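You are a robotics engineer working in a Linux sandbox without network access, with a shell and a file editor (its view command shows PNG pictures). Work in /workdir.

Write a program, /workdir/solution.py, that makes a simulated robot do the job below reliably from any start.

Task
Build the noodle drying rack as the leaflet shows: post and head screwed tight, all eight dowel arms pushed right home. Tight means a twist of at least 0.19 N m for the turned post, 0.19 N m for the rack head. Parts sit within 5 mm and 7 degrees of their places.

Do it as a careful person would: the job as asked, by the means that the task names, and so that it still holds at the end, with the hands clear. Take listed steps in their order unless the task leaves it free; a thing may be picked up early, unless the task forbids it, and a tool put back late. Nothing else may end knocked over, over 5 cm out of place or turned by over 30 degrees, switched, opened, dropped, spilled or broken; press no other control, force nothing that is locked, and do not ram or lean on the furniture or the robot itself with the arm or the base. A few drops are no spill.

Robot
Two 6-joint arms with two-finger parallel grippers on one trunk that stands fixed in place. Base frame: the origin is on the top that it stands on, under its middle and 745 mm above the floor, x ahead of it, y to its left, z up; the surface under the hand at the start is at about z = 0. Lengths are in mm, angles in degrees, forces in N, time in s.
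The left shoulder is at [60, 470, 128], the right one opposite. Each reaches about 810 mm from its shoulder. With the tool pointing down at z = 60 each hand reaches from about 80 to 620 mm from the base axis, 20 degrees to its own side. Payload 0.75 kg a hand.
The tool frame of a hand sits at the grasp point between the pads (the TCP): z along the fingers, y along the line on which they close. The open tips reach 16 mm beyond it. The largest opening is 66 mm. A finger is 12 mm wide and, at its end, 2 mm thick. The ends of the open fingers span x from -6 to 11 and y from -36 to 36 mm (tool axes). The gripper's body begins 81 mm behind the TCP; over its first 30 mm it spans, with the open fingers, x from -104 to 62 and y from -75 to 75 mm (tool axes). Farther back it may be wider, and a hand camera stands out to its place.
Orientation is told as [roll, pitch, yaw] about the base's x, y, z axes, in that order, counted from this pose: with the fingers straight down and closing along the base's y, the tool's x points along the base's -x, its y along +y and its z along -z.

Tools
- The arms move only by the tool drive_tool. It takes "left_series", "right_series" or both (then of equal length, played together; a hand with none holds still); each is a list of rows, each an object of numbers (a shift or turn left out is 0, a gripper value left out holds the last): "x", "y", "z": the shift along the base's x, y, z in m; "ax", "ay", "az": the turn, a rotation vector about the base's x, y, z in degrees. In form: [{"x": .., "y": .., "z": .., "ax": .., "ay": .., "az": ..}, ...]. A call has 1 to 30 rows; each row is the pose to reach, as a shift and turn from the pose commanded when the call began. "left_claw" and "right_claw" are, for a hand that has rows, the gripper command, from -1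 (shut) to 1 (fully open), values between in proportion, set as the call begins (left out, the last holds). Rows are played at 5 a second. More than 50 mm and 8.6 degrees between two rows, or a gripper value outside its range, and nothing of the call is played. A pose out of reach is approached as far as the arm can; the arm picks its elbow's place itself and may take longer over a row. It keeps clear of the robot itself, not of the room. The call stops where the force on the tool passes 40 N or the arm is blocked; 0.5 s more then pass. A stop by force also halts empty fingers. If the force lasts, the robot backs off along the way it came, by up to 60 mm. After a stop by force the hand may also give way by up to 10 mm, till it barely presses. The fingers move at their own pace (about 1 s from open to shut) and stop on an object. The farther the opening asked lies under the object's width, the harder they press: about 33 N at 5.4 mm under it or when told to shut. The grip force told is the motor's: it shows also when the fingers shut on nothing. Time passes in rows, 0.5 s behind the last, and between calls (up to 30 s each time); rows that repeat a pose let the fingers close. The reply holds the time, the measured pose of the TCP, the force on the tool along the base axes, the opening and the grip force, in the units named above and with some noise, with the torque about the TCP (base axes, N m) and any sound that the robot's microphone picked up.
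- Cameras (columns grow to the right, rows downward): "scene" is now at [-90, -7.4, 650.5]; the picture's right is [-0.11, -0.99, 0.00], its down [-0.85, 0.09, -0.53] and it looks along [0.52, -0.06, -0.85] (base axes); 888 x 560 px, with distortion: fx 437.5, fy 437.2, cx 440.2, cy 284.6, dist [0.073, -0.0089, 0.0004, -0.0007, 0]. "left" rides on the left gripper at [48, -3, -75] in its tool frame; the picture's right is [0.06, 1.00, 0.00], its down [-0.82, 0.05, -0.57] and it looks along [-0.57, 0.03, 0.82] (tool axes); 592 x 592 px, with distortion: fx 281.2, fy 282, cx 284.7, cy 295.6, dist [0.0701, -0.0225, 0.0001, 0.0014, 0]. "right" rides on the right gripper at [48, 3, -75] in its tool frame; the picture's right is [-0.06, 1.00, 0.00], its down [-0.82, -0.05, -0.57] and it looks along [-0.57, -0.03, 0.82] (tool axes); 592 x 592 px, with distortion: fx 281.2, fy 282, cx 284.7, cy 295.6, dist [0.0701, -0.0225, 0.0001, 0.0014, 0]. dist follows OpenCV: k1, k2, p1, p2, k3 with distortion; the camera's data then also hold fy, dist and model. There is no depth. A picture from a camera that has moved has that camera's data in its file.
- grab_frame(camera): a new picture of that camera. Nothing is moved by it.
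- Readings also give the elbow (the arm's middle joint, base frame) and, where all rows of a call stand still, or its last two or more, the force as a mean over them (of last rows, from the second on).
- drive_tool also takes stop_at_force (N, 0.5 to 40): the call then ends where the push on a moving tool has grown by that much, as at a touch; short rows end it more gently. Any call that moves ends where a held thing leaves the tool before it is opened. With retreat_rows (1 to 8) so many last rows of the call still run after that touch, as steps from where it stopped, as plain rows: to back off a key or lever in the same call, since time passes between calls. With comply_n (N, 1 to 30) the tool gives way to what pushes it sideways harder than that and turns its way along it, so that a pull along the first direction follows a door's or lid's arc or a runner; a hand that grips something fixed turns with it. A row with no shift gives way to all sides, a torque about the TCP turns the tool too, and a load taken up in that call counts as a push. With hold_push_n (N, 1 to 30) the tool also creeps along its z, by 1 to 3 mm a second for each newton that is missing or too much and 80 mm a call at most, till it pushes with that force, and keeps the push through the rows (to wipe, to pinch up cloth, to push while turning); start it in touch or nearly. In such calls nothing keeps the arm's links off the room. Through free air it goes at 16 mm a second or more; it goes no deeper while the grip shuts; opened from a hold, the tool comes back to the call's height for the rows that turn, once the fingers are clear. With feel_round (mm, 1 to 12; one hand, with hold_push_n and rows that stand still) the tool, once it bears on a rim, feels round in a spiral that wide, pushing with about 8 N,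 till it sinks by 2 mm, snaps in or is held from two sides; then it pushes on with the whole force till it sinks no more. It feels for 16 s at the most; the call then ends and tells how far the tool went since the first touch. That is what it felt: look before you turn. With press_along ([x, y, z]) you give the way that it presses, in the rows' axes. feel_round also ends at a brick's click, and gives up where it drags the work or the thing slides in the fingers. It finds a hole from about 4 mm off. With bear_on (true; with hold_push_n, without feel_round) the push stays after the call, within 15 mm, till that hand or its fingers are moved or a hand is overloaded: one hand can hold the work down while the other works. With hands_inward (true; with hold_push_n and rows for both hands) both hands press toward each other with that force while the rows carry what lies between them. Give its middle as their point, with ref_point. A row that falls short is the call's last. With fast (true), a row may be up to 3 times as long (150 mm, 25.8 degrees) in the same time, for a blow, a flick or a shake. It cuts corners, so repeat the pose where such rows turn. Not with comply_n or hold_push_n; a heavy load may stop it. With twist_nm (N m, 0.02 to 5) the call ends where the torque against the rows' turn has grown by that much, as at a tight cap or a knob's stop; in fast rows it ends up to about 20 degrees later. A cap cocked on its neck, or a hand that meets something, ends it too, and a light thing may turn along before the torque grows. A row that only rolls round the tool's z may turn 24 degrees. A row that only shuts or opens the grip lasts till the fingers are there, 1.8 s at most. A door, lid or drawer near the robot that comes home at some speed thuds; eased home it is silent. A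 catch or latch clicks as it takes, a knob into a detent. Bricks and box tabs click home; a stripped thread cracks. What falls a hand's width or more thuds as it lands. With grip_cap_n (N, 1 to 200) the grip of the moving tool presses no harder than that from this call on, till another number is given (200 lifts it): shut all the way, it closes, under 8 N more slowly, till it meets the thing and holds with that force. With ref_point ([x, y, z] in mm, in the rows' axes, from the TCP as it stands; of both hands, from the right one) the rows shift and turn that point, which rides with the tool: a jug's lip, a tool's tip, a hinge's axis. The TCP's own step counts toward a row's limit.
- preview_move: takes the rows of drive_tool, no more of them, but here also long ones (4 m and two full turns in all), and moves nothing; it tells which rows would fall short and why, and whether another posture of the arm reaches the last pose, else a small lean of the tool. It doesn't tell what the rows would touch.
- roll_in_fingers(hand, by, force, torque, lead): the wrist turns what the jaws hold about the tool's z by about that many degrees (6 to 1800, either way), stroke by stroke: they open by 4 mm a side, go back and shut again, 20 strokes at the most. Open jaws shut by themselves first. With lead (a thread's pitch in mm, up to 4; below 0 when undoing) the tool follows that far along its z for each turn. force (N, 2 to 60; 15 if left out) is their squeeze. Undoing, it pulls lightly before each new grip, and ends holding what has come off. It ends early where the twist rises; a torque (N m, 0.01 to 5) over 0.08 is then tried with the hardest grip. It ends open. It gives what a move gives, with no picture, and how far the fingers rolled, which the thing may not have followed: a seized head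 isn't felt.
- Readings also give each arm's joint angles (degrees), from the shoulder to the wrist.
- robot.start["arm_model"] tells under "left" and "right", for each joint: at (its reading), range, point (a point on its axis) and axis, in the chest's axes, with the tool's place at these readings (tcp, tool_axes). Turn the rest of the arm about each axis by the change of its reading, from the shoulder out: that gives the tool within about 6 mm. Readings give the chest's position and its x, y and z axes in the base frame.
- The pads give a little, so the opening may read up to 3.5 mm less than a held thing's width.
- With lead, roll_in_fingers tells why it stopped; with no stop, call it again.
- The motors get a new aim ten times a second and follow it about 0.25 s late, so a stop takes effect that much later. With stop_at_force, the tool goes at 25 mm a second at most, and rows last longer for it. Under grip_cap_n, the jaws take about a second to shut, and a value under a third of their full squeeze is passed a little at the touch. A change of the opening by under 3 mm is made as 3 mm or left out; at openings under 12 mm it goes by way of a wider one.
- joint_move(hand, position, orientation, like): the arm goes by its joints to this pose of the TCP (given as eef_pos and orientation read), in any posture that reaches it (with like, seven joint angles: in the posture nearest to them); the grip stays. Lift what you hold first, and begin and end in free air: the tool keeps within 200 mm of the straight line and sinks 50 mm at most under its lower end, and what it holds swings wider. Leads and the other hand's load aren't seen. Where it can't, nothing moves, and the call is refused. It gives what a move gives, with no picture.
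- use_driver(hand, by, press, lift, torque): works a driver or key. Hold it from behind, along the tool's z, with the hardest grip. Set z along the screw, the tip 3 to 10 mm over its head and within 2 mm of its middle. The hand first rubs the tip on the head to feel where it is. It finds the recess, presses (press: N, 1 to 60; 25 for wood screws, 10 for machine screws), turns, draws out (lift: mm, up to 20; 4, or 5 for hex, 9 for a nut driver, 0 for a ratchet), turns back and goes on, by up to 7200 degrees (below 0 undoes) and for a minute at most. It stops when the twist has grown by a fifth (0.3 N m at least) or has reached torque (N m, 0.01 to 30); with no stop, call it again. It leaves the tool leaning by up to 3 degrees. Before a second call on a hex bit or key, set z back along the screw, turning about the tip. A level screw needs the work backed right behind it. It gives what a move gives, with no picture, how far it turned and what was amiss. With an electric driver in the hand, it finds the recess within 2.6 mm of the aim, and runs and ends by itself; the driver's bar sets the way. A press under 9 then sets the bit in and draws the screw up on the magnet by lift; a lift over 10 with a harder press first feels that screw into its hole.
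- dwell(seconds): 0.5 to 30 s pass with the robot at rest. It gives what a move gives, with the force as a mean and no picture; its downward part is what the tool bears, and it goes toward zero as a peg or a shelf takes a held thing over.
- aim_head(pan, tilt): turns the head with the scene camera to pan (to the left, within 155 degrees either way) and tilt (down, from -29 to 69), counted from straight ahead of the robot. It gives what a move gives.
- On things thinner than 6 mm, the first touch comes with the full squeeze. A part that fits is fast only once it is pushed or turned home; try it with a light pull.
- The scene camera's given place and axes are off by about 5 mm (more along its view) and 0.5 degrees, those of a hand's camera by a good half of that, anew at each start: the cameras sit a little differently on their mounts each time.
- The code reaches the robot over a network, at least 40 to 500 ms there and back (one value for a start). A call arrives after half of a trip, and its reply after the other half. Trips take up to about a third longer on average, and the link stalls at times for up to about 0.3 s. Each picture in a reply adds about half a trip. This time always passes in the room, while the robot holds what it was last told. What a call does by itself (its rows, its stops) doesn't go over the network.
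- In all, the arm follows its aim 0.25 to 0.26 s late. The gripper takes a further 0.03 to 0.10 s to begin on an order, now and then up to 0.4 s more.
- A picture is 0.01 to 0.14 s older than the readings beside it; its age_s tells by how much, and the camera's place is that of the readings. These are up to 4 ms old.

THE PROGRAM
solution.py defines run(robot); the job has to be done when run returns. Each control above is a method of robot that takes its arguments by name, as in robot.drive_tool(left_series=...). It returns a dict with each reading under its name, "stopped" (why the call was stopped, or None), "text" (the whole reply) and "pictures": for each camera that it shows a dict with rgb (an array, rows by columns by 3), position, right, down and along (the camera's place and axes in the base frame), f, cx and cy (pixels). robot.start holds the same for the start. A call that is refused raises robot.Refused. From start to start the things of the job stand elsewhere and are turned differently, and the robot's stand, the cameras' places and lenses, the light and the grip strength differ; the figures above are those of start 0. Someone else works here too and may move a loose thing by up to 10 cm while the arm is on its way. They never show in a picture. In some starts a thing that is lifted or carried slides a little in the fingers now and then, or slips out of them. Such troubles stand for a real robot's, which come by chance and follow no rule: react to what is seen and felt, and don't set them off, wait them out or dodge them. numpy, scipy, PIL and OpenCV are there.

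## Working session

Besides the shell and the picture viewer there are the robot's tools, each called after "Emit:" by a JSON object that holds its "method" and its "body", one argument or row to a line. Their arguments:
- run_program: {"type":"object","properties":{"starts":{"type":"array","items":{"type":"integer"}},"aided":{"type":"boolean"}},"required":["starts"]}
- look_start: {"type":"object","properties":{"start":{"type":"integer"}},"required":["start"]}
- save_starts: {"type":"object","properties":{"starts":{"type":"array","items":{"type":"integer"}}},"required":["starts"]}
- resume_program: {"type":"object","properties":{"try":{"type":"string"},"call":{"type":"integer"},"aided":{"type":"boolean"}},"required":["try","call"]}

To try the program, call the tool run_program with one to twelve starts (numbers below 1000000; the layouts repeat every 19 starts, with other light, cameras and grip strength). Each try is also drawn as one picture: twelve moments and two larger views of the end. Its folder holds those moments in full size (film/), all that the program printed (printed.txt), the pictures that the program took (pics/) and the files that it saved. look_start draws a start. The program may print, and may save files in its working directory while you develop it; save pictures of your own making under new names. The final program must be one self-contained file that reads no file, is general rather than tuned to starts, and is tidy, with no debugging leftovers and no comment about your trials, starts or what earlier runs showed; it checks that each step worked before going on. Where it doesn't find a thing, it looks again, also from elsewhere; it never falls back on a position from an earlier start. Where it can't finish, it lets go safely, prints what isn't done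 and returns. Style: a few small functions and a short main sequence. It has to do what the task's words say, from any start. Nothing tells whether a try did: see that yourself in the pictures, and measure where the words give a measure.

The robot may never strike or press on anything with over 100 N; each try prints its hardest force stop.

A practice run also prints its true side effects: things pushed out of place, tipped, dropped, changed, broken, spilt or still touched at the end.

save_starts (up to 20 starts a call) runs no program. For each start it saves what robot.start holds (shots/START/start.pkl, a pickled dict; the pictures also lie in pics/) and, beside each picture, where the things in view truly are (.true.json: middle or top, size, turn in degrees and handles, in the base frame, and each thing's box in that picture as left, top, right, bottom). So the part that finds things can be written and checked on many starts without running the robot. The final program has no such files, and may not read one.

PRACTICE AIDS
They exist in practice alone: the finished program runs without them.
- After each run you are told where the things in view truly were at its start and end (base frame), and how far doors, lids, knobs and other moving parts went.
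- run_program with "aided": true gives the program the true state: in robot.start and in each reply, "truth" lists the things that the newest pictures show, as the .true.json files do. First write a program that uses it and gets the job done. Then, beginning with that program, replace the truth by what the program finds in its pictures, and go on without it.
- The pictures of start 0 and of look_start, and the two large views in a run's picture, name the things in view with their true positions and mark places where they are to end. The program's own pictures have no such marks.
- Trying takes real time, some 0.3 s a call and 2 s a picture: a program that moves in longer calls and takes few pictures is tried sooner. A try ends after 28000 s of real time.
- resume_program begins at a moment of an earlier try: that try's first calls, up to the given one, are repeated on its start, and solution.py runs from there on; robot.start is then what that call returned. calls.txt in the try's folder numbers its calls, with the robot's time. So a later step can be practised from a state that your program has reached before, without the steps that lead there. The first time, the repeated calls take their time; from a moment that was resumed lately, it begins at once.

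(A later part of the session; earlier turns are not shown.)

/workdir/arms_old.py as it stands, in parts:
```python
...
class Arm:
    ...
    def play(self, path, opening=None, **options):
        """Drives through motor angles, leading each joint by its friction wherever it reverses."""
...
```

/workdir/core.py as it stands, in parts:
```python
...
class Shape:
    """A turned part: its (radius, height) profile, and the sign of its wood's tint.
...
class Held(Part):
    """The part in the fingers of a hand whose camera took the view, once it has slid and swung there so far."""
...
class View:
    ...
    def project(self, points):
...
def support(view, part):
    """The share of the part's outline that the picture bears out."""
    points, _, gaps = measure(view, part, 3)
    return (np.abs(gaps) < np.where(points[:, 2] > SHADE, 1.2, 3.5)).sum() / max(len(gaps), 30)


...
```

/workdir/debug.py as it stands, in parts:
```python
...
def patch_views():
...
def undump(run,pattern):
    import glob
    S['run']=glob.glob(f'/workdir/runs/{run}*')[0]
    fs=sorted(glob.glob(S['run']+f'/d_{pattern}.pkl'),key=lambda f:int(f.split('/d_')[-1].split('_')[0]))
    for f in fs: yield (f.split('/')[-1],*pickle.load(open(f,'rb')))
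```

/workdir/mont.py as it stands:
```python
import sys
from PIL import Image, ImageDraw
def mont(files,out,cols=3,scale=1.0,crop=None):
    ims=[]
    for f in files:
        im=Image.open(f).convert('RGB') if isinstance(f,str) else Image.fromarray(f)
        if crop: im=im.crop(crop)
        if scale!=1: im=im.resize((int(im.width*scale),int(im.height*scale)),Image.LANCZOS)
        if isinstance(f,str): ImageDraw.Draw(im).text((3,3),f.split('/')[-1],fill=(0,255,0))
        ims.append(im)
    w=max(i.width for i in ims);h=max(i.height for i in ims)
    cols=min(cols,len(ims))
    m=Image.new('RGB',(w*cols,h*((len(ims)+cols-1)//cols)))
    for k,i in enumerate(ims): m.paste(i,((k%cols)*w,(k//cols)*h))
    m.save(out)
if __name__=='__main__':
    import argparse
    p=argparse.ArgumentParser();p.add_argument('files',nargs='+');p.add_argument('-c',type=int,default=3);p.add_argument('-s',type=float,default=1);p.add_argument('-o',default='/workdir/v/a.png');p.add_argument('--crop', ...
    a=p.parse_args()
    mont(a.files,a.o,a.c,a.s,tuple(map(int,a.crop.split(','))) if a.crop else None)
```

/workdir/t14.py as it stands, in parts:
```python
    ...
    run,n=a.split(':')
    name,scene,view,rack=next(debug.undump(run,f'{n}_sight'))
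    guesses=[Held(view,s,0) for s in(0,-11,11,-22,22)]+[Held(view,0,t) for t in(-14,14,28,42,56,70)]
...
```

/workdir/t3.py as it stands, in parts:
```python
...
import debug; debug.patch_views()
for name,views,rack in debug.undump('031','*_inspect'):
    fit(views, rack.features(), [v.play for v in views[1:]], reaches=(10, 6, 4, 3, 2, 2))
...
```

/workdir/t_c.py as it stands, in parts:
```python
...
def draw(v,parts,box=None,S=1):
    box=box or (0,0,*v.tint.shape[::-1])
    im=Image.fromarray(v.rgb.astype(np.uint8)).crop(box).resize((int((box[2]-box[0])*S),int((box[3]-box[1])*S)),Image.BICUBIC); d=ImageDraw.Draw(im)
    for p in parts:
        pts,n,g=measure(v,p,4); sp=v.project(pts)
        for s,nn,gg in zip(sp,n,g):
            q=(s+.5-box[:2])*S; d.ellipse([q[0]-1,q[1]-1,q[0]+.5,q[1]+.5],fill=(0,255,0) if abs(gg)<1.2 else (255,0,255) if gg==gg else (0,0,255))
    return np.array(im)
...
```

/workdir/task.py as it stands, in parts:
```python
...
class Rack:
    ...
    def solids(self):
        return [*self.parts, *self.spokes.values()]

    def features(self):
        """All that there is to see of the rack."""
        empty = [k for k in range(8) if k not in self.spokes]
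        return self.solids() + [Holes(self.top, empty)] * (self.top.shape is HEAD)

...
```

View /workdir/v/a.png

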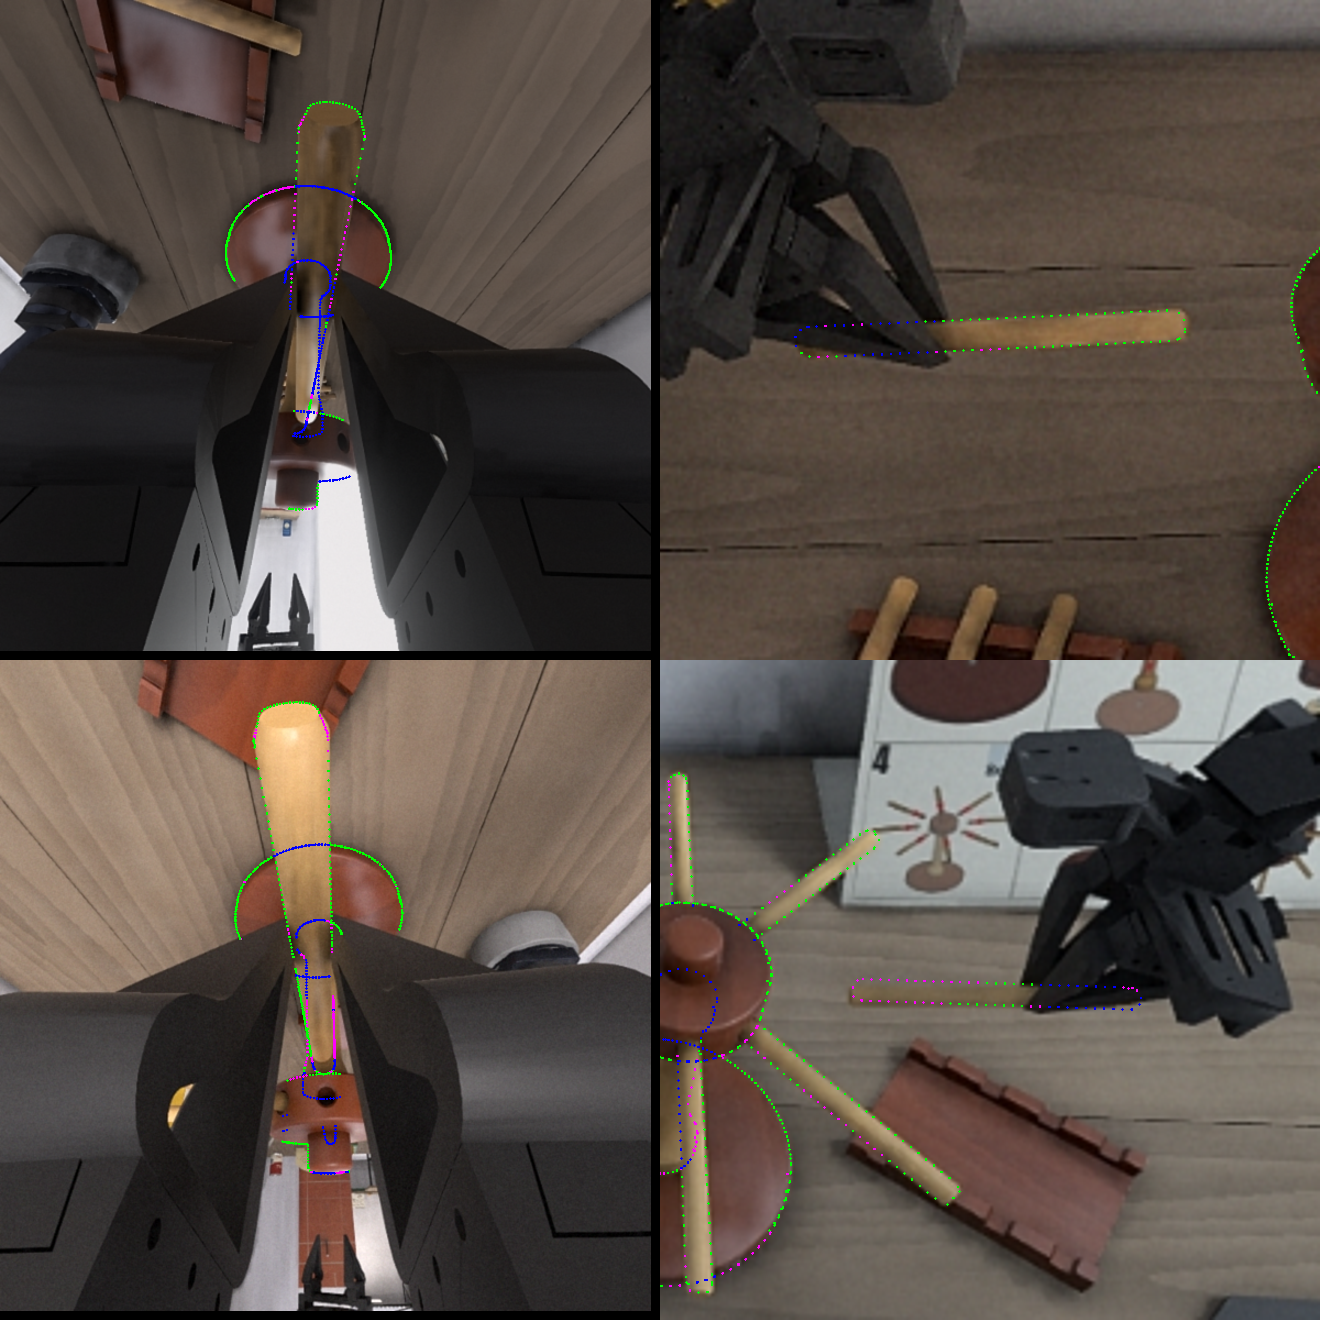

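```bash
cd /workdir && for f in runs/035_start{1,9,12} runs/037_start{2,4,5,7,11}; do echo $f $(grep -h "plugged\|grasp .* \(post\|head\)" $f/printed.txt | awk '{ if ($2=="grasp") {if ($4!=last) printf "%s: ", $4; last=$4} else printf "%s ", ($3<4.5 && $4<-5)?"ok":"MISS("$3","$4")"}'); done; grep -n "" runs/037_start5/printed.txt | sed -n '48,125p' | grep -v "guesses" | cut -c1-220
```

```text
runs/035_start1 post: ok head: ok ok ok ok MISS(4.65,0.6) ok ok ok ok MISS(1.59,0.82) ok
runs/035_start9 post: ok head: ok ok ok ok ok ok ok ok ok
runs/035_start12 post: ok head: ok MISS(10.17,0.98) ok MISS(4.38,0.94) ok MISS(4.63,-9.74) ok ok ok MISS(1.92,0.87) ok ok ok
runs/037_start2 post: ok head: ok ok ok MISS(2.85,-0.68) ok ok ok ok MISS(3.38,-0.62) ok ok
runs/037_start4 post: ok head: ok ok ok ok MISS(1.92,1.52) MISS(1.46,0.33) MISS(1.98,1.75) MISS(5.26,0.14) MISS(3.9,0.39) MISS(2.16,-3.42) MISS(3.41,0.62) ok ok ok MISS(2.88,10.28) ok MISS(2.56,1.83) ok
runs/037_start5 post: ok head: MISS(1.1,0.32) MISS(3.05,0.06) MISS(2.38,0.27) MISS(2.81,-0.02) MISS(3.31,-0.81) MISS(5.74,-0.71) MISS(4.61,-0.53) MISS(0.85,-0.6) ok ok ok ok MISS(2.8,0.98) ok MISS(2.56,4.26) ok MISS(2.06,0.92) ok ok ok
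runs/037_start7 post: MISS(1.08,-3.55) MISS(1.18,-4.52) MISS(3.74,2.84) MISS(0.46,5.05) MISS(3.62,2.85) MISS(2.68,1.86) ok head: ok ok ok ok MISS(5.01,0.19) ok ok ok ok ok
runs/037_start11 post: ok head: ok ok ok ok ok ok ok ok ok
48:[157]   stroke 5 [243.2 -30.1 201.7] True -0.07 -52 []
49:[165]   stroke 6 [242.6 -30.7 200.4] True 0.41 -133 [42. 41.]
50:== step 2 call 168 t 313.9 cpu 42
51:[172]   rack [243.  -30.4   0. ] 0.89 0.88 0.0 [242.7 -30.3  27.3] [243.  -30.4 203.5]
52:[172]   loose [('h', 273, -361, 0.95), ('d', 107, 237, 1.0), ('d', 130, 273, 1.0), ('d', 81, 200, 1.0), ('d', 154, 309, 1.0), ('d', 106, -212, 0.88), ('d', 106, -256, 0.87), ('d', 105, -299, 0.86), ('d', 106, -342, 0.
53:== step 3 call 172 t 321.9 cpu 43
54:[173]   rack [243.  -30.5   0. ] 0.9 0.86 0.0 [243.  -30.4  26. ] [243.  -30.4 203.5]
55:[173]   loose [('h', 273, -361, 0.94), ('d', 107, 237, 1.0), ('d', 130, 273, 1.0), ('d', 81, 200, 1.0), ('d', 154, 309, 1.0), ('d', 106, -212, 0.87), ('d', 105, -299, 0.85), ('d', 106, -256, 0.85), ('d', 106, -342, 0.
56:[173]   grasp right head 11 [ 272.5 -361.    52.5] z [ 0.7  4.2 -9.1] x [-1.6 -8.9 -4.2]
57:[174]      T noodle rack foot [241, -32, 20] yaw 170 tilt 0 [0, 40] 
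58:[174]      T turned post [241, -32, 121] yaw 88 tilt 0 [26, 215] 
59:[176]   hover right head 0.99 0.95 [ 273.  -361.    27.8] [ 0.5 -0.1  0.2] pitch 89.04
60:[176]   grasp right head 11 [ 273.1 -361.5   52.7] z [ 0.7  4.3 -9. ] x [-1.6 -8.9 -4.4]
61:[180]   hover right head 0.99 [ 272.2 -361.1   26.5] [-0.8 -0.1 -1.3] pitch 89.22
62:[182]   hover right head 0.9 [ 271.8 -361.4   27.1] [-0.3 -0.3  0.6] pitch 89.34
63:[185]   closed in [1.3 0.1 1.6]
64:[190]   yaw 280 101.41 [ 61.2  10.9  63.3  16.2  85.5 -39.6]
66:[193]   sight right [0.5 0.8 3.2] [ 0.2  0.7 -0.3] [-0.6  0.5 -0.5 -0.2  0.   0.1] 0.76 0.81 rack 0.18 0.71 [242.8 -30.1  26. ] origin [245.5 -28.9 245.3]
67:[194]      T rack head [243, -32, 267] yaw 90 tilt 1 [239, 295] 
68:[199]   guided 0.95 3.45
69:[202]   pressed 1.55 0.46
71:[204]   sight right [ 0.5 -0.3 -0.1] [-0.4  1.6  0.2] [-1.   0.1 -0.2 -0.1 -0.1  0.1] 0.74 0.71 rack 0.07 0.66 [242.7 -30.   26. ] origin [242.  -29.1 215.3]
72:[204]   plugged 1.1 0.32
73:[205]      T rack head [239, -34, 271] yaw 90 tilt 1 [243, 299] 
75:[207]   sight right [ 0.   0.1 -0. ] [-0.2  0.  -0. ] [-0.4  0.4 -0.3 -0.2 -0.2  0.1] 0.76 0.81 rack 0.08 0.72 [242.9 -30.2  25.9] origin [241.2 -31.8 243.7]
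76:[208]      T rack head [242, -32, 270] yaw 89 tilt 1 [242, 298] 
77:[216]   guided 0.84 4.32
78:[219]   pressed 3.67 0.69
80:[221]   sight right [ 1.4  0.  -0.6] [-0.2  2.1  0.1] [-0.7 -0.1 -0.  -0.2 -0.1  0.1] 0.72 0.76 rack 0.05 0.66 [242.8 -30.2  25.9] origin [245.5 -28.8 215.1]
81:[221]   plugged 3.05 0.06
82:[222]      T rack head [240, -33, 272] yaw 89 tilt 0 [244, 299] 
84:[224]   sight right [ 0.  -0.3  0.6] [ 0.  -0.1  0.4] [-0.4  0.2 -0.2 -0.2 -0.1  0.1] 0.78 0.76 rack 0.05 0.74 [242.8 -30.2  26. ] origin [242.6 -30.9 244. ]
85:[225]      T rack head [242, -34, 269] yaw 89 tilt 0 [241, 297] 
86:[231]   guided 0.05 3.97
87:[234]   pressed 2.45 0.44
89:[236]   sight right [ 1.3  0.1 -0.1] [-0.   2.4  0.3] [-0.6 -0.1  0.1 -0.2 -0.1  0.1] 0.77 0.78 rack 0.03 0.67 [242.9 -30.1  25.9] origin [244.4 -32.  215.3]
90:[236]   plugged 2.38 0.27
91:[237]      T rack head [239, -33, 269] yaw 89 tilt 0 [241, 296] 
93:[239]   sight right [ 0.1  0.1 -0.1] [ 0.3 -0.   0.1] [-0.6 -0.1  0.2 -0.2 -0.1  0.1] 0.8 0.76 rack 0.03 0.73 [242.8 -30.1  25.9] origin [241.5 -30.7 241.4]
94:[240]      T rack head [242, -32, 266] yaw 89 tilt 0 [239, 294] 
95:[245]   guided 0.93 7.2
96:[248]   pressed 3.52 0.1
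98:[250]   sight right [ 3.3 -0.1 -0. ] [-0.5  4.9 -0.7] [-0.7 -0.   0.1 -0.2 -0.1  0.1] 0.77 0.76 rack 0.0 0.65 [242.8 -30.1  25.9] origin [244.9 -28.1 215. ]
99:[250]   plugged 2.81 -0.02
100:[251]      T rack head [241, -32, 266] yaw 87 tilt 1 [238, 294] 
102:[254]   sight right [ 0.2  0.2 -0.2] [-0.   0.  -0.3] [-0.3 -0.2  0.9  0.   0.1 -0. ] 0.84 0.78 rack 0.0 0.71 [242.8 -30.1  26.1] origin [243.6 -30.2 241.2]
103:[255]      T rack head [238, -30, 269] yaw 86 tilt 0 [241, 297] 
104:[260]   guided 0.24 2.74
105:[263]   pressed 3.45 -0.21
107:[265]   sight right [ 1.6  0.3 -0.5] [0.4 3.6 0.2] [-0.4 -0.3  0.9  0.   0.2 -0. ] 0.8 0.76 rack 0.0 0.62 [242.7 -30.1  26.1] origin [241.  -27.2 214.2]
108:[265]   plugged 3.31 -0.81
109:[266]      T rack head [241, -32, 264] yaw 86 tilt 0 [236, 292] 
111:[269]   sight right [ 0.4 -0.5  1.3] [ 0.1 -0.2  0.1] [ 0.5  0.8  1.4 -0.  -0.   0. ] 0.81 0.73 rack 0.0 0.75 [242.8 -30.1  26. ] origin [242.4 -31.  245. ]
112:[270]      T rack head [242, -32, 268] yaw 86 tilt 0 [240, 296] 
113:[275]   guided 0.04 3.46
114:[278]   pressed 5.01 0.51
116:[280]   sight right [ 0.8  0.5 -1.2] [-0.2  1.3 -0.2] [-0.3 -0.4  0.9  0.  -0.  -0. ] 0.82 0.78 rack 0.02 0.65 [242.7 -30.   26. ] origin [247.5 -26.9 214.3]
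117:[280]   plugged 5.74 -0.71
118:[281]      T rack head [240, -31, 268] yaw 85 tilt 0 [240, 295] 
120:[285]   sight right [-0.2  0.2  1.2] [ 0.4 -0.1  0.2] [-0.1 -0.   1.  -0.  -0.   0. ] 0.84 0.79 rack 0.0 0.76 [242.7 -30.1  26. ] origin [242.8 -29.2 244.6]
121:[286]      T rack head [241, -29, 271] yaw 85 tilt 1 [243, 299] 
122:[293]   guided 0.68 2.94
123:[296]   pressed 3.33 0.49
125:[298]   sight right [ 1.5 -0.1 -1. ] [-0.6  1.8 -0.3] [-0.5 -0.4  0.8  0.  -0.  -0. ] 0.83 0.75 rack 0.0 0.62 [242.7 -30.1  26. ] origin [242.9 -25.5 214.5]
```

```bash
cd /workdir && n=$(grep -n "plugged 1.92 1.52" runs/037_start4/printed.txt | cut -d: -f1); sed -n "$((n-14)),$((n+95))p" runs/037_start4/printed.txt | grep -v "guesses\|turned post\|loose" | cut -c1-200 | awk '!/T dowel/ || /az -?(8|9)[0-9]$/'
```

```text
[445]   hover right dowel 0.97 1.0 [ 271.3 -284.2   21.7] [0.5 0.  1.7] pitch 2.49
[445]   grasp right dowel 12.0 [ 249.  -268.6   29.9] z [ 2.5 -1.7 -9.5] x [-7.8  5.4 -3. ]
[446]      T dowel arm [248, 39, 217] yaw -91 tilt 12 [210, 225] r 98.0 az 89
[449]   hover right dowel 0.92 [ 269.3 -283.2   21.7] [-2.   1.   0.1] pitch 1.19
[451]   hover right dowel 0.96 [ 269.8 -283.3   21.6] [ 0.4 -0.1 -0.2] pitch 0.55
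[455]   closed in [ 0.7 -0.5  1.4]
[463]   sight right [-1.1  0.8  0.5] [ 0.2 -0.4  0.3] [ 0.3  0.8  0.1 -0.  -0.   0. ] 0.64 0.62 rack 0.64 0.83 [249.1 -54.  201.4] origin [ 249.4 -144.8  217.8]
[464]      T dowel arm [243, -217, 213] yaw 90 tilt 10 [206, 221] r 158.1 az -91
[470]   guided 0.91 3.07
[473]   pressed 0.8 -10.22
[475]   sight right [-2.7 -1.3 11.9] [-0.1 -1.2 -0.6] [ 0.4  0.9  0.4  0.1 -0.2 -0. ] 0.67 0.54 rack 0.75 0.79 [248.8 -54.1 201.7] origin [ 247.3 -100.6  219.4]
[475]   plugged 1.92 1.52
[476]      T dowel arm [248, -209, 221] yaw 89 tilt 12 [212, 231] r 150.0 az -90
[479]   sight right [  4.9  -0.  -11.4] [0.  2.2 0. ] [ 0.3  0.8  0.   0.  -0.   0. ] 0.64 0.62 rack 0.75 0.84 [249.  -54.1 201.4] origin [ 248.  -134.2  212.3]
[480]      T dowel arm [243, -215, 217] yaw 89 tilt 11 [210, 225] r 156.1 az -91
[486]   guided 0.51 2.36
[489]   pressed 1.51 -10.0
[491]   sight right [-2.  -0.  10.4] [ 0.1 -0.9 -0.2] [ 0.3  0.8  0.3  0.1 -0.2  0. ] 0.66 0.54 rack 0.65 0.79 [248.8 -54.2 201.7] origin [247.1 -99.5 218.6]
[491]   plugged 1.46 0.33
[492]      T dowel arm [243, -210, 221] yaw 88 tilt 13 [212, 230] r 151.1 az -92
[495]   sight right [  5.4   0.5 -11. ] [-0.1  2.7  0.2] [-0.2  0.6 -0.2  0.   0.  -0. ] 0.61 0.64 rack 0.53 0.83 [249.1 -54.2 201.3] origin [ 248.8 -133.4  211.1]
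[496]      T dowel arm [242, -216, 215] yaw 89 tilt 12 [208, 223] r 157.1 az -92
[502]   guided 0.38 2.0
[505]   pressed 8.48 -0.71
[507]   sight right [-6.1 -2.5  0.8] [-0.4 -2.9 -1.1] [ 0.2  0.6 -0.3  0.1 -0.2  0. ] 0.75 0.61 rack 0.42 0.83 [251.2 -52.7 201.5] origin [252.4 -99.4 215.7]
[507]   plugged 1.98 1.75
[508]      T noodle rack foot [249, -58, 20] yaw 129 tilt 0 [0, 40] 
[508]      T dowel arm [251, 40, 217] yaw -91 tilt 12 [209, 224] r 98.0 az 89
[508]      T dowel arm [255, -220, 224] yaw 90 tilt 13 [216, 232] r 162.1 az -88
[508]      T rack head [249, -58, 229] yaw -91 tilt 0 [201, 257] 
[511]   sight right [1.3 1.4 0.3] [0.2 0.4 0.7] [ 0.2  0.7 -0.2  0.  -0.  -0. ] 0.7 0.63 rack 0.63 0.84 [251.3 -52.9 201.3] origin [ 253.8 -143.8  216.4]
[512]      T dowel arm [250, -217, 213] yaw 91 tilt 12 [205, 221] r 159.0 az -90
[517]   guided 0.65 3.98
[520]   pressed 8.71 -0.69
[522]   sight right [-4.9 -0.  -0.2] [-0.  -2.6 -0. ] [-0.3  0.7  0.2  0.  -0.2 -0. ] 0.82 0.58 rack 0.68 0.87 [255.4 -51.9 201.6] origin [262.  -96.7 220.2]
[522]   plugged 5.26 0.14
[523]      T noodle rack foot [255, -57, 20] yaw 132 tilt 0 [0, 40] 
[523]      T dowel arm [253, 41, 216] yaw -90 tilt 13 [208, 225] r 98.0 az 91
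[523]      T dowel arm [263, -218, 225] yaw 91 tilt 14 [217, 232] r 161.2 az -87
[523]      T rack head [255, -57, 229] yaw -88 tilt 0 [201, 257] 
[526]   sight right [2.8 1.7 0.7] [0.2 1.2 0.9] [-0.   0.1  0.1  0.   0.1  0.1] 0.64 0.61 rack 0.61 0.85 [257.  -52.  201.4] origin [ 259.8 -143.1  214.3]
[527]      T dowel arm [259, -215, 213] yaw 93 tilt 13 [205, 221] r 158.1 az -89
[534]   guided 1.19 3.43
[537]   pressed 10.19 -0.17
[539]   sight right [-10.8  -1.    0.2] [-0.2 -5.8 -0.7] [-0.3  0.5  0.2  0.  -0.1 -0. ] 0.79 0.6 rack 0.59 0.83 [258.7 -51.4 201.6] origin [262.3 -96.6 221.5]
[539]   plugged 3.9 0.39
[540]      T noodle rack foot [257, -56, 20] yaw 133 tilt 0 [0, 40] 
[540]      T dowel arm [267, -218, 220] yaw 94 tilt 16 [212, 228] r 161.3 az -86
[540]      T rack head [257, -57, 229] yaw -87 tilt 0 [201, 257] 
[543]   sight right [ 0.7  0.9 -0. ] [-0.   0.1  0.4] [-0.4  0.3  0.4  0.   0.   0.1] 0.64 0.57 rack 0.85 0.85 [259.  -51.7 201.4] origin [ 266.7 -141.9  215.7]
[544]      T dowel arm [270, -216, 212] yaw 94 tilt 15 [204, 220] r 159.5 az -85
[550]   guided 1.03 2.6
[553]   pressed 2.69 -11.48
[555]   sight right [-3.2 -0.5  8.1] [-0.  -1.5  0. ] [-0.2  0.9  0.2  0.1 -0.  -0. ] 0.68 0.47 rack 0.74 0.87 [258.9 -51.7 201.5] origin [261.6 -93.2 219.3]
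[555]   plugged 2.16 -3.42
[556]      T dowel arm [269, -212, 222] yaw 95 tilt 16 [212, 232] r 155.5 az -86
[559]   sight right [ 5.9  1.2 -7.5] [0.  2.6 0. ] [ 0.2 -0.   0.5 -0.  -0.  -0.1] 0.58 0.64 rack 0.81 0.87 [258.9 -51.7 201.5] origin [ 267.3 -134.9  209.3]
[560]      T dowel arm [269, -221, 219] yaw 94 tilt 16 [212, 227] r 164.4 az -86
[562]   sight right [-1.4 -0.9 -0.5] [-0.3 -0.3  0.1] [-0.3  0.1  0.2  0.   0.1 -0. ] 0.63 0.69 rack 0.75 0.88 [259.  -51.8 201.4] origin [ 265.8 -141.2  219.4]
[563]      T dowel arm [267, -215, 216] yaw 94 tilt 15 [208, 224] r 158.3 az -86
[568]   guided 1.06 3.91
[571]   pressed 7.89 -0.82
[573]   sight right [-4.6 -3.   0.9] [-0.4 -2.5 -1.8] [ 0.   0.4  0.3  0.1  0.  -0. ] 0.82 0.65 rack 0.78 0.86 [259.8 -51.1 201.5] origin [265.9 -96.4 220.3]
[573]   plugged 3.41 0.62
[574]      T dowel arm [274, -217, 221] yaw 93 tilt 17 [213, 229] r 160.9 az -84
[577]   sight right [ 1.   3.1 -0.2] [0.3 0.3 1.6] [-0.4  0.3  0.5 -0.   0.  -0. ] 0.63 0.62 rack 0.81 0.86 [259.7 -51.8 201.4] origin [ 270.  -141.3  215.4]
[578]      T dowel arm [267, -214, 217] yaw 94 tilt 17 [209, 224] r 157.3 az -86
[583]   guided 1.05 2.3
[586]   pressed 1.45 -9.71
[588]   sight right [-1.4  0.5 -0. ] [-0.2 -0.5  0.4] [-0.1  0.5  0.1  0.   0.  -0. ] 0.71 0.47 rack 0.78 0.86 [259.7 -51.8 201.4] origin [261.9 -87.  216.8]
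[588]   plugged 1.43 -9.76
[589]      T dowel arm [267, -161, 216] yaw 96 tilt 16 [208, 225] r 104.5 az -85
[591]     push 0 [  3.4 -22.3] [  1.1 -20.9]
[592]     push 4 [  3.8 -22.2] [  1.9 -21. ]
[593]     push 8 [  4.5 -22.8] [  2.8 -20.7]
[594]     push 0 [  4.3 -23.1] [  2.2 -20.7]
== step 4 call 598 t 815.3 cpu 84
[605]   rack [262.1 -52.5  -0. ] 0.74 0.52 0.85 [262.1 -52.5  26. ] [261.7 -52.3 201.5]
[605]     yaw 5.78 6 [261.7 -52.4 201.4] [(2, 0.79), (3, 0.89), (6, 0.96), (7, 0.93)]
[606]      T noodle rack foot [259, -57, 20] yaw 135 tilt 0 [0, 40] 
[606]      T dowel arm [250, 41, 214] yaw -85 tilt 15 [203, 225] r 98.4 az 95
```

```bash
cd /workdir && cat > t15.py <<'E'
import re,glob,sys,numpy as np
for f in [g for a in sys.argv[1:] for g in sorted(glob.glob(f'runs/{a}/printed.txt'))]:
    kind=None; out=[]
    for l in open(f):
        w=l.split()
        if len(w)>3 and w[1]=='grasp': kind=w[3]
        if len(w)>3 and w[1]=='sight': d=[float(x) for x in re.findall(r'\[([^\]]*)\]',l)[1].split()]; arm=w[2][0]
        if len(w)>3 and w[1]=='plugged' and kind=='dowel':
            ok=float(w[2])<4.5 and float(w[3])<-5
            out.append(f"{arm}{'' if ok else '*'}({d[0]:.1f},{d[1]:.1f}{'' if abs(d[2])<3 else ',S'})")
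    print(f.split('/')[1],' '.join(out))
E
python t15.py '035_*' '037_*'
```

```text
035_start1 l(0.2,-1.5) r(1.3,0.4) l(0.1,-0.2) r*(-5.0,-4.8) r(2.2,1.1) l(1.5,-0.9) r(0.7,0.3) l(1.1,-0.1) r*(-5.1,-2.9) r(-0.1,0.8)
035_start12 l*(-11.8,1.9) l(0.4,-0.5) r*(-6.4,-4.6) r(1.2,1.8) l*(4.4,-1.4) l(0.9,-0.1) r(1.2,0.2) l(1.8,-0.5) r*(-5.8,-4.7) r(2.1,1.1) l(2.1,-1.0) r(1.1,0.1)
035_start7 
035_start9 l(0.7,-0.1) r(1.5,-0.2) l(1.7,-1.1) r(1.3,-0.2) l(0.4,-0.9) r(-1.1,0.4) l(1.4,-0.4) r(-0.0,-0.0)
037_start10 
037_start11 l(0.9,0.6) r(0.0,0.8) l(1.6,0.1) r(-0.1,0.8) l(-0.3,-0.1) r(0.0,0.2) l(1.7,0.4) r(-0.1,-0.5)
037_start2 l(0.6,0.6) r(1.3,-0.4) l*(-4.1,-0.8) l(-0.2,-0.0) r(-0.4,-0.0) l(1.5,-0.5) r(0.9,-0.4) l*(-2.2,0.3) l(0.3,-1.1) r(-0.1,-0.3)
037_start3 
037_start4 l(1.2,0.0) r(1.8,0.7) l(-0.1,-0.3) r*(-2.7,-1.3,S) r*(-2.0,-0.0,S) r*(-6.1,-2.5) r*(-4.9,-0.0) r*(-10.8,-1.0) r*(-3.2,-0.5,S) r*(-4.6,-3.0) r(-1.4,0.5) l(-1.5,-0.4) r(0.3,-0.5) l*(-4.0,-0.5,S) l(-0.0,-0.5) r*(-2.1,-0.1,S) r(2.2,0.9)
037_start5 l(0.4,-0.1) r(-0.4,0.0) l(-0.7,-0.4) r*(-7.7,-2.1) r(-1.2,0.6) l*(-2.2,-0.2,S) l(0.9,0.3) r*(-10.5,-2.2) r(1.7,1.7) l(-2.1,-0.2) r(-2.1,0.1)
037_start7 l(-1.4,-0.1) r(0.6,0.2) l(0.3,-0.5) r*(-3.3,-3.9) r(1.1,1.1) l(1.0,-0.3) r(2.9,0.7) l(1.9,-0.7) r(-0.4,-0.2)
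037_start8 
```

```bash
cd /workdir && cat > t16.py <<'E'
from t_c import *
import debug,sys; debug.patch_views()
ims=[];ims2=[]
for a in sys.argv[1:]:
    run,n=a.split(':')
    name,scene,view,rack=next(debug.undump(run,f'{n}_sight'))
    guesses=[Held(view,s,0) for s in(0,)]
    for load in guesses:
        view.play.value[:]=0
        fit([view],[load],reaches=(20,12,7,4)); fit([scene,view],[load],reaches=(7,4,3,2)); load.support=support(view,load)+support(scene,load)
    load=max(guesses,key=lambda l:l.support)
    fit([scene,view],rack.features()+[load],reaches=(8,5,3,2,2))
    print(a,load.offset.value,support(view,load),support(scene,load),load.at(0))
    def crop(v,p,h): x,y=v.project(p).astype(int); return (x-h,y-h,x+h,y+h)
    ims+=[draw(view,[load,*rack.features()],crop(view,load.at(0),60),4)]; ims2+=[draw(scene,[load,*rack.features()],crop(scene,load.at(20),60),4)]
mont(ims+ims2,'v/a.png',len(ims))
E
python t16.py 037_start4:{511,522,526,562}
```

```text
037_start4:511 [-1.  -0.4 -0.1  0.3  0.3  0.7] 0.6949152542372882 0.6285714285714286 [ 253.8 -143.8  216.4]
037_start4:522 [-0.9 -0.3 -0.8 -0.1 -2.4 -0.1] 0.8208333333333333 0.582089552238806 [262.  -96.7 220.2]
037_start4:526 [-0.8 -0.3 -0.5  0.3  1.1  0.8] 0.6446280991735537 0.6086956521739131 [ 259.7 -143.3  214.2]
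037_start4:562 [-1.3  0.8 -1.3 -0.2 -0.4  0.1] 0.6349206349206349 0.6911764705882353 [ 265.9 -141.3  219.4]
```

View /workdir/v/a.png

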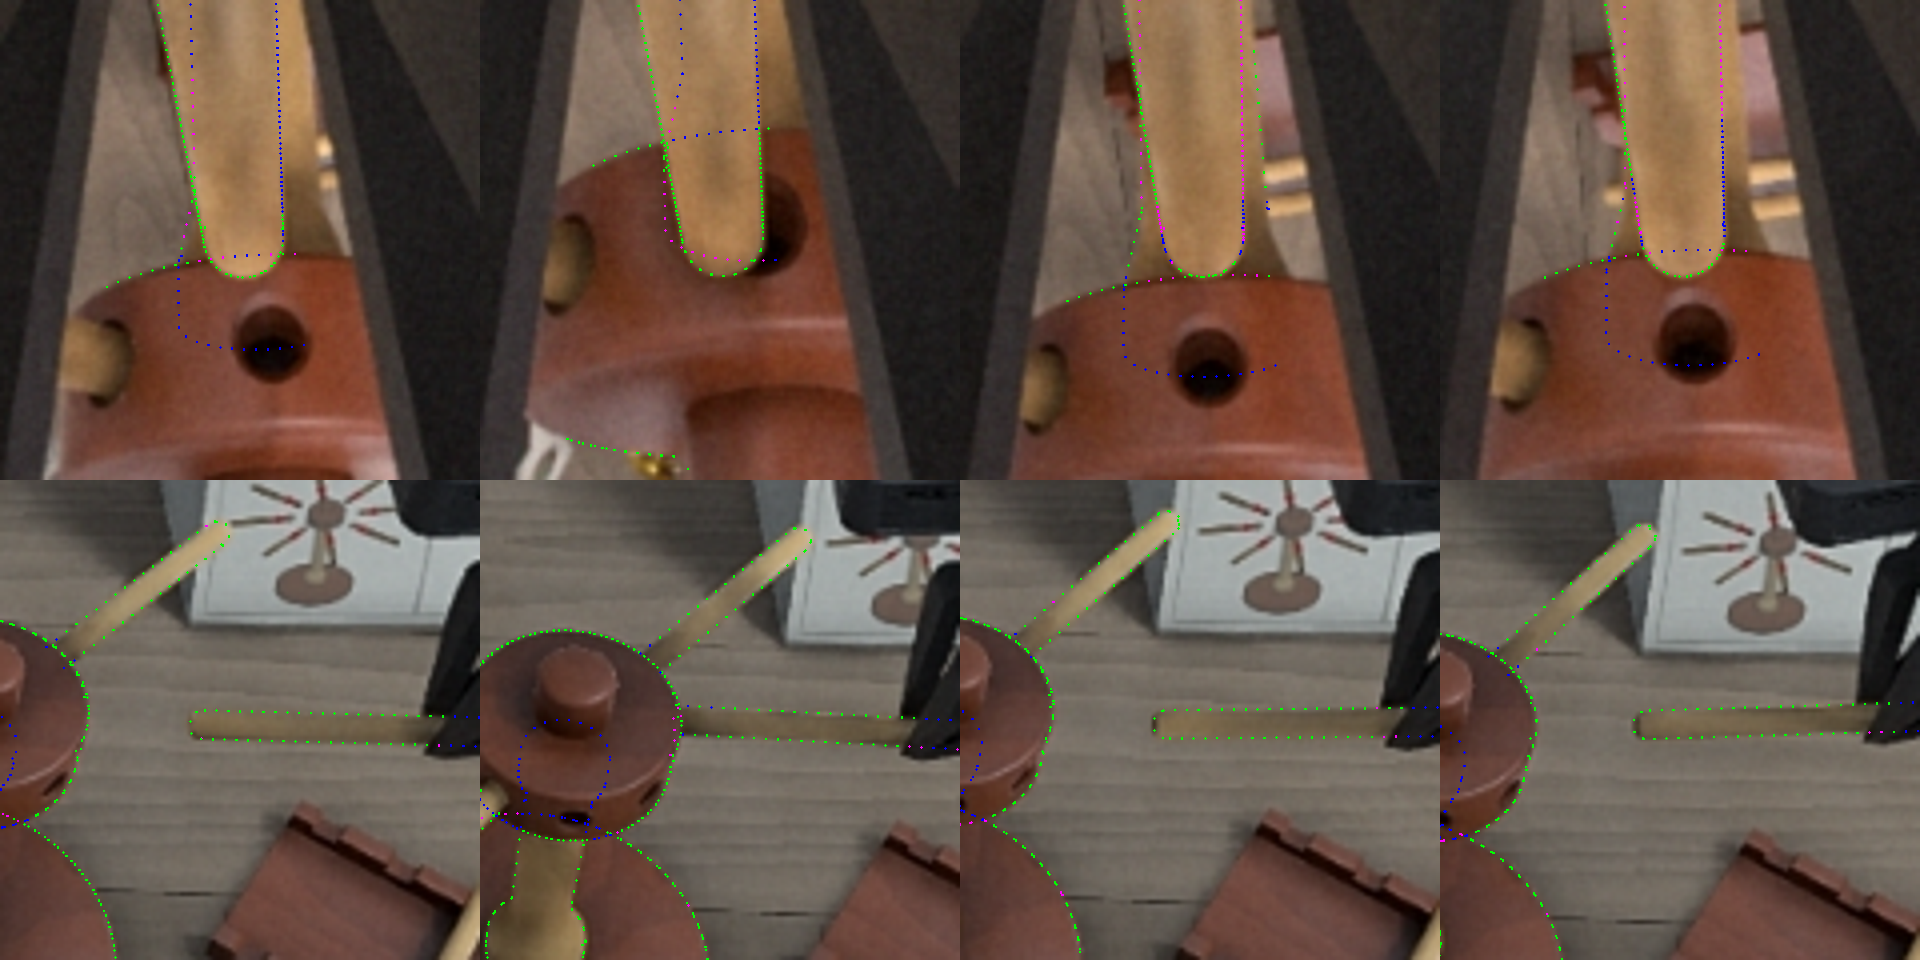

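```bash
cd /workdir && sed -n '22,75p' runs/037_start7/printed.txt | grep -v "loose" | cut -c1-200; n=$(grep -n "61 N" runs/037_start7/printed.txt | head -1| cut -d: -f1); sed -n "$((n-12)),$((n+14))p" runs/037_start7/printed.txt | cut -c1-220
```

```text
[82]      T noodle rack foot [223, 21, 20] yaw 68 tilt 0 [0, 40] 
[86]   grasp left post -0.1 [528.9 233.6  24.7] z [-1.2  3.1 -9.4] x [ 9.5 -2.5 -2. ]
[89]   hover left post 0.92 0.82 [514.5 238.5  24. ] [ 2.  -0.7  0.4] pitch -2.93
[89]   grasp left post -0.5 [531.  233.   24.8] z [-1.4  3.1 -9.4] x [ 9.5 -2.4 -2.2]
[93]   hover left post 0.78 [514.5 238.7  25.4] [0.  0.2 1.5] pitch -2.21
[95]   hover left post 0.79 [516.  238.3  25.5] [ 1.5 -0.4  0.1] pitch -2.55
[99]   closed in [ 0.1  0.6 -1.8]
[105]   yaw 260 -99.47 [ 50.7  -0.6 117.5 101.   51.1  59.7]
[108]     guesses [151. 153. 153. 152. 152.  49.  82.  16.   4.   3.  14.]
[108]   sight left [ 1.7 -1.2 -2.3] [-0.1  0.  -0.4] [-2.1  0.7 -1.5  0.  -0.4  0.1] 0.68 0.78 rack 0.34 0.8 [225.2  21.6   0.1] origin [227.   20.7  67.1]
[109]      T turned post [223, 21, 155] yaw 66 tilt 1 [60, 250] 
[114]   guided 0.37 3.42
[117]   pressed 2.7 -5.53
[119]     guesses [141. 143. 143. 142. 143.  73.  59.  17.   5.   6.  14.]
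[119]   sight left [-2.8  0.   2. ] [ 0.3 -1.6 -0.1] [-0.7  1.1 -1.4 -0.  -0.1 -0. ] 0.74 0.69 rack 0.03 0.84 [226.1  22.4  -0. ] origin [225.3  21.7  36. ]
[119]   plugged 1.08 -3.55
[120]      T noodle rack foot [218, 24, 20] yaw 68 tilt 0 [0, 40] 
[120]      T turned post [220, 23, 153] yaw 65 tilt 1 [58, 248] 
[123]     guesses [133. 134. 136. 143. 137.  52.  76.  14.   9.   3.  15.]
[123]   sight left [ 1.9  0.7 -1. ] [0.3 1.2 0.1] [-2.1  0.8 -1.6 -0.  -0.4  0. ] 0.66 0.7 rack 0.24 0.85 [220.3  24.9   0.1] origin [228.   22.3  66.3]
[124]      T turned post [218, 21, 161] yaw 65 tilt 1 [66, 256] 
[127]     guesses [155. 155. 156. 154. 152.  47.  83.  17.   5.   4.  15.]
[127]   sight left [-0.2 -0.6 -1.4] [ 0.2 -0.1 -0.1] [-2.6  1.4 -1.3 -0.  -0.4  0. ] 0.66 0.9 rack 0.37 0.79 [219.9  24.9   0.2] origin [218.9  23.5  66.9]
[128]      T turned post [219, 25, 156] yaw 65 tilt 1 [61, 251] 
[133]   guided 1.09 4.39
[136]   pressed 3.23 -6.36
[138]     guesses [149. 148. 149. 152. 149. 150.  42.  20.   5.   7.  14.]
[138]   sight left [-3.1 -0.5  1.9] [ 0.3 -1.4 -0.2] [-1.1  1.5 -1.5 -0.  -0.1 -0. ] 0.68 0.83 rack 0.03 0.84 [221.2  25.3   0. ] origin [220.1  24.9  35. ]
[138]   plugged 1.18 -4.52
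[139]      T noodle rack foot [214, 30, 20] yaw 68 tilt 0 [0, 40] 
[139]      T turned post [218, 27, 155] yaw 66 tilt 1 [60, 250] 
[142]     guesses [148. 145. 151. 148. 151.  37.  89.  16.  12.   6.  15.]
[142]   sight left [ 1.6  0.6 -0.1] [0.8 0.9 0.1] [-2.6  1.3 -1.5 -0.  -0.5 -0. ] 0.68 0.78 rack 0.2 0.81 [216.4  30.7   0.2] origin [222.5  25.2  66.5]
[143]      T turned post [217, 28, 161] yaw 65 tilt 1 [66, 256] 
[146]     guesses [154. 156. 153. 154. 154.  40. 102.  13.   8.   1.   9.]
[146]   sight left [-0.4 -1.9 -0.7] [ 0.   0.  -0.2] [-2.4  1.4 -1.3  0.  -0.4  0. ] 0.66 0.9 rack 0.27 0.82 [216.4  30.8   0.1] origin [215.   31.6  65.7]
[147]      T turned post [213, 29, 153] yaw 65 tilt 1 [58, 248] 
[152]   guided 0.12 3.63
[155]   pressed 6.61 3.32
[157]     guesses [144. 148. 141. 148. 142. 144.  38.  19.   6.   2.   7.]
[157]   sight left [-6.6  3.  -0.2] [ 0.3 -3.6  0.2] [-2.2  0.9 -1.5  0.  -0.3  0.1] 0.6 0.88 rack 0.16 0.84 [216.2  30.6   0.1] origin [218.4  27.6  42.3]
[157]   plugged 3.74 2.84
[158]      T turned post [212, 30, 159] yaw 65 tilt 1 [64, 254] 
[160]     guesses [157. 162. 157. 158. 158.  43.  96.  21.   4.   6.  13.]
[160]   sight left [ 0.  -0.9 -1. ] [ 0.1  0.1 -0. ] [-2.7  1.  -1.5  0.  -0.5  0.1] 0.67 0.88 rack 0.32 0.82 [215.9  30.6   0.2] origin [213.6  31.3  65.6]
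[161]      T turned post [214, 32, 156] yaw 65 tilt 1 [61, 251] 
[169]   guided 1.71 3.81
[172]   pressed 5.01 1.62
[174]     guesses [147. 146. 146. 147. 143. 145.  44.  21.  10.   7.  12.]
[174]   sight left [-4.7 -0.6  3.6] [ 0.3 -3.1  0. ] [-0.8  1.8 -1.  -0.  -0.1 -0.1] 0.66 0.76 rack 0.01 0.87 [217.7  31.5  -0. ] origin [218.2  31.4  44.6]
[174]   plugged 0.46 5.05
[178]     guesses [152. 154. 152. 149. 146.  40.  85.  20.   9.   8.  14.]
[178]   sight left [-0.9  2.8 -2.5] [0.4 0.3 0.3] [-2.7  0.7 -1.8 -0.  -0.5  0.1] 0.65 0.68 rack 0.34 0.83 [216.4  30.7   0.2] origin [219.9  32.8  65.1]
[179]      T turned post [214, 31, 160] yaw 65 tilt 1 [64, 255] 
[1154]   rack [228.2  22.5  -0.1] 0.66 0.5 0.75 [228.1  22.5  25.9] [228.1  22.7 201.4]
[1154]     yaw 0.46 1 [228.6  22.6 201.3] [(0, 0.42), (1, 0.7), (2, 0.86), (3, 1.0), (5, 0.88)]
[1154]   loose [('d', 162, -300, 0.83)]
[1155]      T dowel arm [226, 120, 214] yaw 91 tilt 45 [202, 227] r 99.0 az 91
[1155]      T dowel arm [159, -300, 20] yaw -9 tilt 15 [12, 27] 
[1164]   inspected [(0, 0.6), (45, 0.8), (90, 0.1), (135, 1.4), (-135, 0.9)]
[1164]     merit right [ 161.5 -299.6   20. ] 11.0
[1164]   grasp right dowel 11.0 [ 188.7 -304.2   27.1] z [-3.4  0.6 -9.4] x [ 9.3 -1.6 -3.4]
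[1167]   hover right dowel 0.97 0.8 [ 162.4 -299.5   20.3] [0.9 0.1 0.3] pitch -0.74
[1167]   grasp right dowel 11.0 [ 189.5 -303.9   27.7] z [-3.3  0.5 -9.4] x [ 9.3 -1.5 -3.3]
[1171]   hover right dowel 1.0 [ 162.9 -299.2   21.1] [0.5 0.3 0.8] pitch -0.64
[1173]   hover right dowel 0.98 [ 162.9 -299.3   20.7] [-0.  -0.2 -0.5] pitch -0.61
[1176]   ! stopped in row 1 (right hand): the force on the tool passed its limit at 61 N (the readings are from after the stop); the commanded pose is now the me
Trouble: a move was stopped: stopped in row 1 (right hand): the force on the tool passed its limit at 61 N (the readings are from after the stop); the commanded pose is now the measured one
== step 4 call 1181 t 2255.7 cpu 163
[1182]   rack [228.1  22.5  -0.1] 0.65 0.5 0.75 [228.   22.5  25.9] [228.1  22.7 201.4]
[1182]     yaw 0.47 1 [228.6  22.6 201.3] [(0, 0.5), (1, 0.62), (2, 0.86), (3, 1.0), (5, 0.86)]
[1182]   loose [('d', 161, -303, 0.81)]
[1183]      T dowel arm [159, -304, 20] yaw -10 tilt 15 [12, 27] 
[1192]   inspected [(0, 0.5), (45, 0.6), (90, 0.1), (135, 1.2), (-135, 0.8)]
[1192]     merit right [ 161.1 -303.4   20. ] 7.5
[1192]   grasp right dowel 7.5 [ 134.3 -296.6   26.9] z [ 2.9 -3.  -9.1] x [-9.4  0.8 -3.3]
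[1195]   hover right dowel 0.85 0.87 [ 161.8 -303.4   21.3] [0.7 0.  1.3] pitch 0.62
[1195]   grasp right dowel 7.5 [ 135.1 -296.5   28.5] z [ 2.8 -3.  -9.1] x [-9.4  0.9 -3.2]
[1196]      T dowel rest [158, -238, 10] yaw -100 tilt 0 [0, 20] 
[1199]   hover right dowel 0.9 [ 162.1 -303.3   21.4] [0.3 0.  0.1] pitch 0.7
[1201]   hover right dowel 0.87 [ 162.6 -303.5   20.8] [ 0.5 -0.1 -0.6] pitch 0.31
```

```bash
cd /workdir && cat > t17.py <<'E'
import re,glob,sys,numpy as np
for f in [g for a in sys.argv[1:] for g in sorted(glob.glob(f'runs/{a}/printed.txt'))]:
    kind=None; out=[]
    for l in open(f):
        w=l.split()
        if len(w)>3 and w[1]=='grasp': kind=w[3]
        if len(w)>3 and w[1]=='pressed': p=float(w[3])
        if len(w)>3 and w[1]=='plugged' and kind!='dowel': out.append(f"{kind[0]}({p:.1f},{float(w[3]):.1f})")
    print(f.split('/')[1],' '.join(out[:14]))
E
python t17.py '03[3-5]_*' '037_*'; grep -n "\[117[3-8]\]\|^117[2-8]" runs/037_start7/calls.txt | cut -c1-400; grep -h "hover\|closed in" runs/037_start7/printed.txt | tail -22 | cut -c1-150
```

```text
033_start1 
033_start15 
033_start9 
034_start9 
035_start1 p(-7.0,-7.7) h(-8.4,-8.1)
035_start12 p(-7.3,-7.7) h(-9.5,-9.1)
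035_start7 p(3.7,4.6) p(4.6,4.0) p(3.9,3.6) p(3.7,4.3) p(3.9,1.9) p(3.3,3.2) p(4.3,5.3) p(5.9,3.3) p(3.8,4.1) p(4.9,3.7) p(1.7,1.8) p(1.9,2.9) p(3.0,5.5) p(4.4,6.1)
035_start9 p(-8.7,-8.3) h(-9.7,-9.0)
037_start10 
037_start11 p(-6.0,-5.9) h(-7.9,-7.9)
037_start2 p(-8.1,-7.6) h(-9.5,-8.7)
037_start3 p(-5.8,-6.0) p(-3.5,-3.0) p(-2.4,-3.1) p(-3.4,-2.9) p(6.1,5.3) p(-3.3,-3.2) p(5.0,5.1) p(4.8,3.7) p(4.0,4.9) p(-6.8,-3.2) p(-6.4,-6.9) h(-7.8,-8.3)
037_start4 p(-6.5,-5.9) h(-9.0,-8.7)
037_start5 p(-7.1,-5.8) h(0.5,0.3) h(0.7,0.1) h(0.4,0.3) h(0.1,-0.0) h(-0.2,-0.8) h(0.5,-0.7) h(0.5,-0.5) h(-0.4,-0.6) h(-8.5,-8.6)
037_start7 p(-5.5,-3.5) p(-6.4,-4.5) p(3.3,2.8) p(1.6,5.0) p(2.5,2.9) p(1.5,1.9) p(-6.7,-6.6) h(-8.7,-8.6)
037_start8 p(-6.7,-5.8)
1172:1172 2239.6 s drive_tool
1173:1173 2240.0 s grab_frame
1174:1174 2241.5 s drive_tool
1175:1175 2242.7 s drive_tool
1176:1176 2244.0 s drive_tool
1177:1177 2245.5 s drive_tool
1178:1178 2246.9 s drive_tool
[1071]   hover left head 0.69 [225.8  22.6 229.1] [ 0.1 -0.  -0.1] pitch 89.73
[1076]   closed in [-1.9  1.   0.2]
[1099]   hover left dowel 0.95 0.93 [221.4 364.5  17.7] [-1.7  2.3 -2.3] pitch -0.33
[1103]   hover left dowel 0.98 [223.6 363.1  19.9] [ 2.2 -1.4  2.2] pitch 0.14
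[1105]   hover left dowel 0.95 [223.8 362.8  20.3] [ 0.2 -0.3  0.4] pitch -0.11
[1108]   closed in [ 0.5  0.6 -2.5]
[1132]   hover right dowel 1.0 0.84 [ 148.9 -296.    20.6] [0.4 0.2 0.5] pitch -0.68
[1136]   hover right dowel 0.99 [ 149.3 -296.1   21. ] [ 0.3 -0.1  0.4] pitch -0.75
[1138]   hover right dowel 0.97 [ 149.3 -296.    20.5] [ 0.   0.1 -0.4] pitch -0.62
[1141]   closed in [-0.4 -0.2 -0.3]
[1167]   hover right dowel 0.97 0.8 [ 162.4 -299.5   20.3] [0.9 0.1 0.3] pitch -0.74
[1171]   hover right dowel 1.0 [ 162.9 -299.2   21.1] [0.5 0.3 0.8] pitch -0.64
[1173]   hover right dowel 0.98 [ 162.9 -299.3   20.7] [-0.  -0.2 -0.5] pitch -0.61
[1195]   hover right dowel 0.85 0.87 [ 161.8 -303.4   21.3] [0.7 0.  1.3] pitch 0.62
[1199]   hover right dowel 0.9 [ 162.1 -303.3   21.4] [0.3 0.  0.1] pitch 0.7
[1201]   hover right dowel 0.87 [ 162.6 -303.5   20.8] [ 0.5 -0.1 -0.6] pitch 0.31
[1205]   closed in [ 0.   0.8 -1. ]
[1231]   hover left dowel 0.63 [228.4 119.7 213.1] [-0.8 -1.  -0.1] pitch -3.09
[1233]   hover left dowel 0.69 [228.9 120.  213.7] [0.5 0.3 0.5] pitch -2.95
[1240]   closed in [-1.9  1.2 -1.6]
[1270]   hover left head 0.67 [229.3  22.5 229.2] [ 0.4  0.2 -0.1] pitch 89.77
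[1276]   closed in [-0.  -0.   0.7]
```

```bash
cd /workdir && cat >> debug.py <<'E'
def shape_named(name):
    import core
    return getattr(core,name.upper())
def _patch_shapes():
    import core
    core.Shape.__reduce__=lambda s:(shape_named,(s.name,))
_pv=patch_views
def patch_views():
    _pv(); _patch_shapes()
def fix(rack):
    for p in rack.solids(): p.shape=shape_named(p.shape.name)
    return rack
E
cat > t18.py <<'E'
from t_c import *
import debug,sys; debug.patch_views()
name,views,rack=next(debug.undump('037_start7','1500_inspect')) if 0 else list(debug.undump('037_start7','*_inspect'))[-1]
debug.fix(rack)
v=views[0]
T=lambda v:cv2.applyColorMap(np.clip(v.tint*500+128,0,255).astype(np.uint8),cv2.COLORMAP_JET)[...,::-1]
mont([draw(v,rack.features(),(200,100,700,560),1.28),cv2.resize(T(v)[100:560,200:700],(640,589)),draw(views[1],rack.features()),draw(views[2],rack.features()),T(views[1]),T(views[2])],'v/a.png',3)
E
python t18.py
```

```text
(no output)
```

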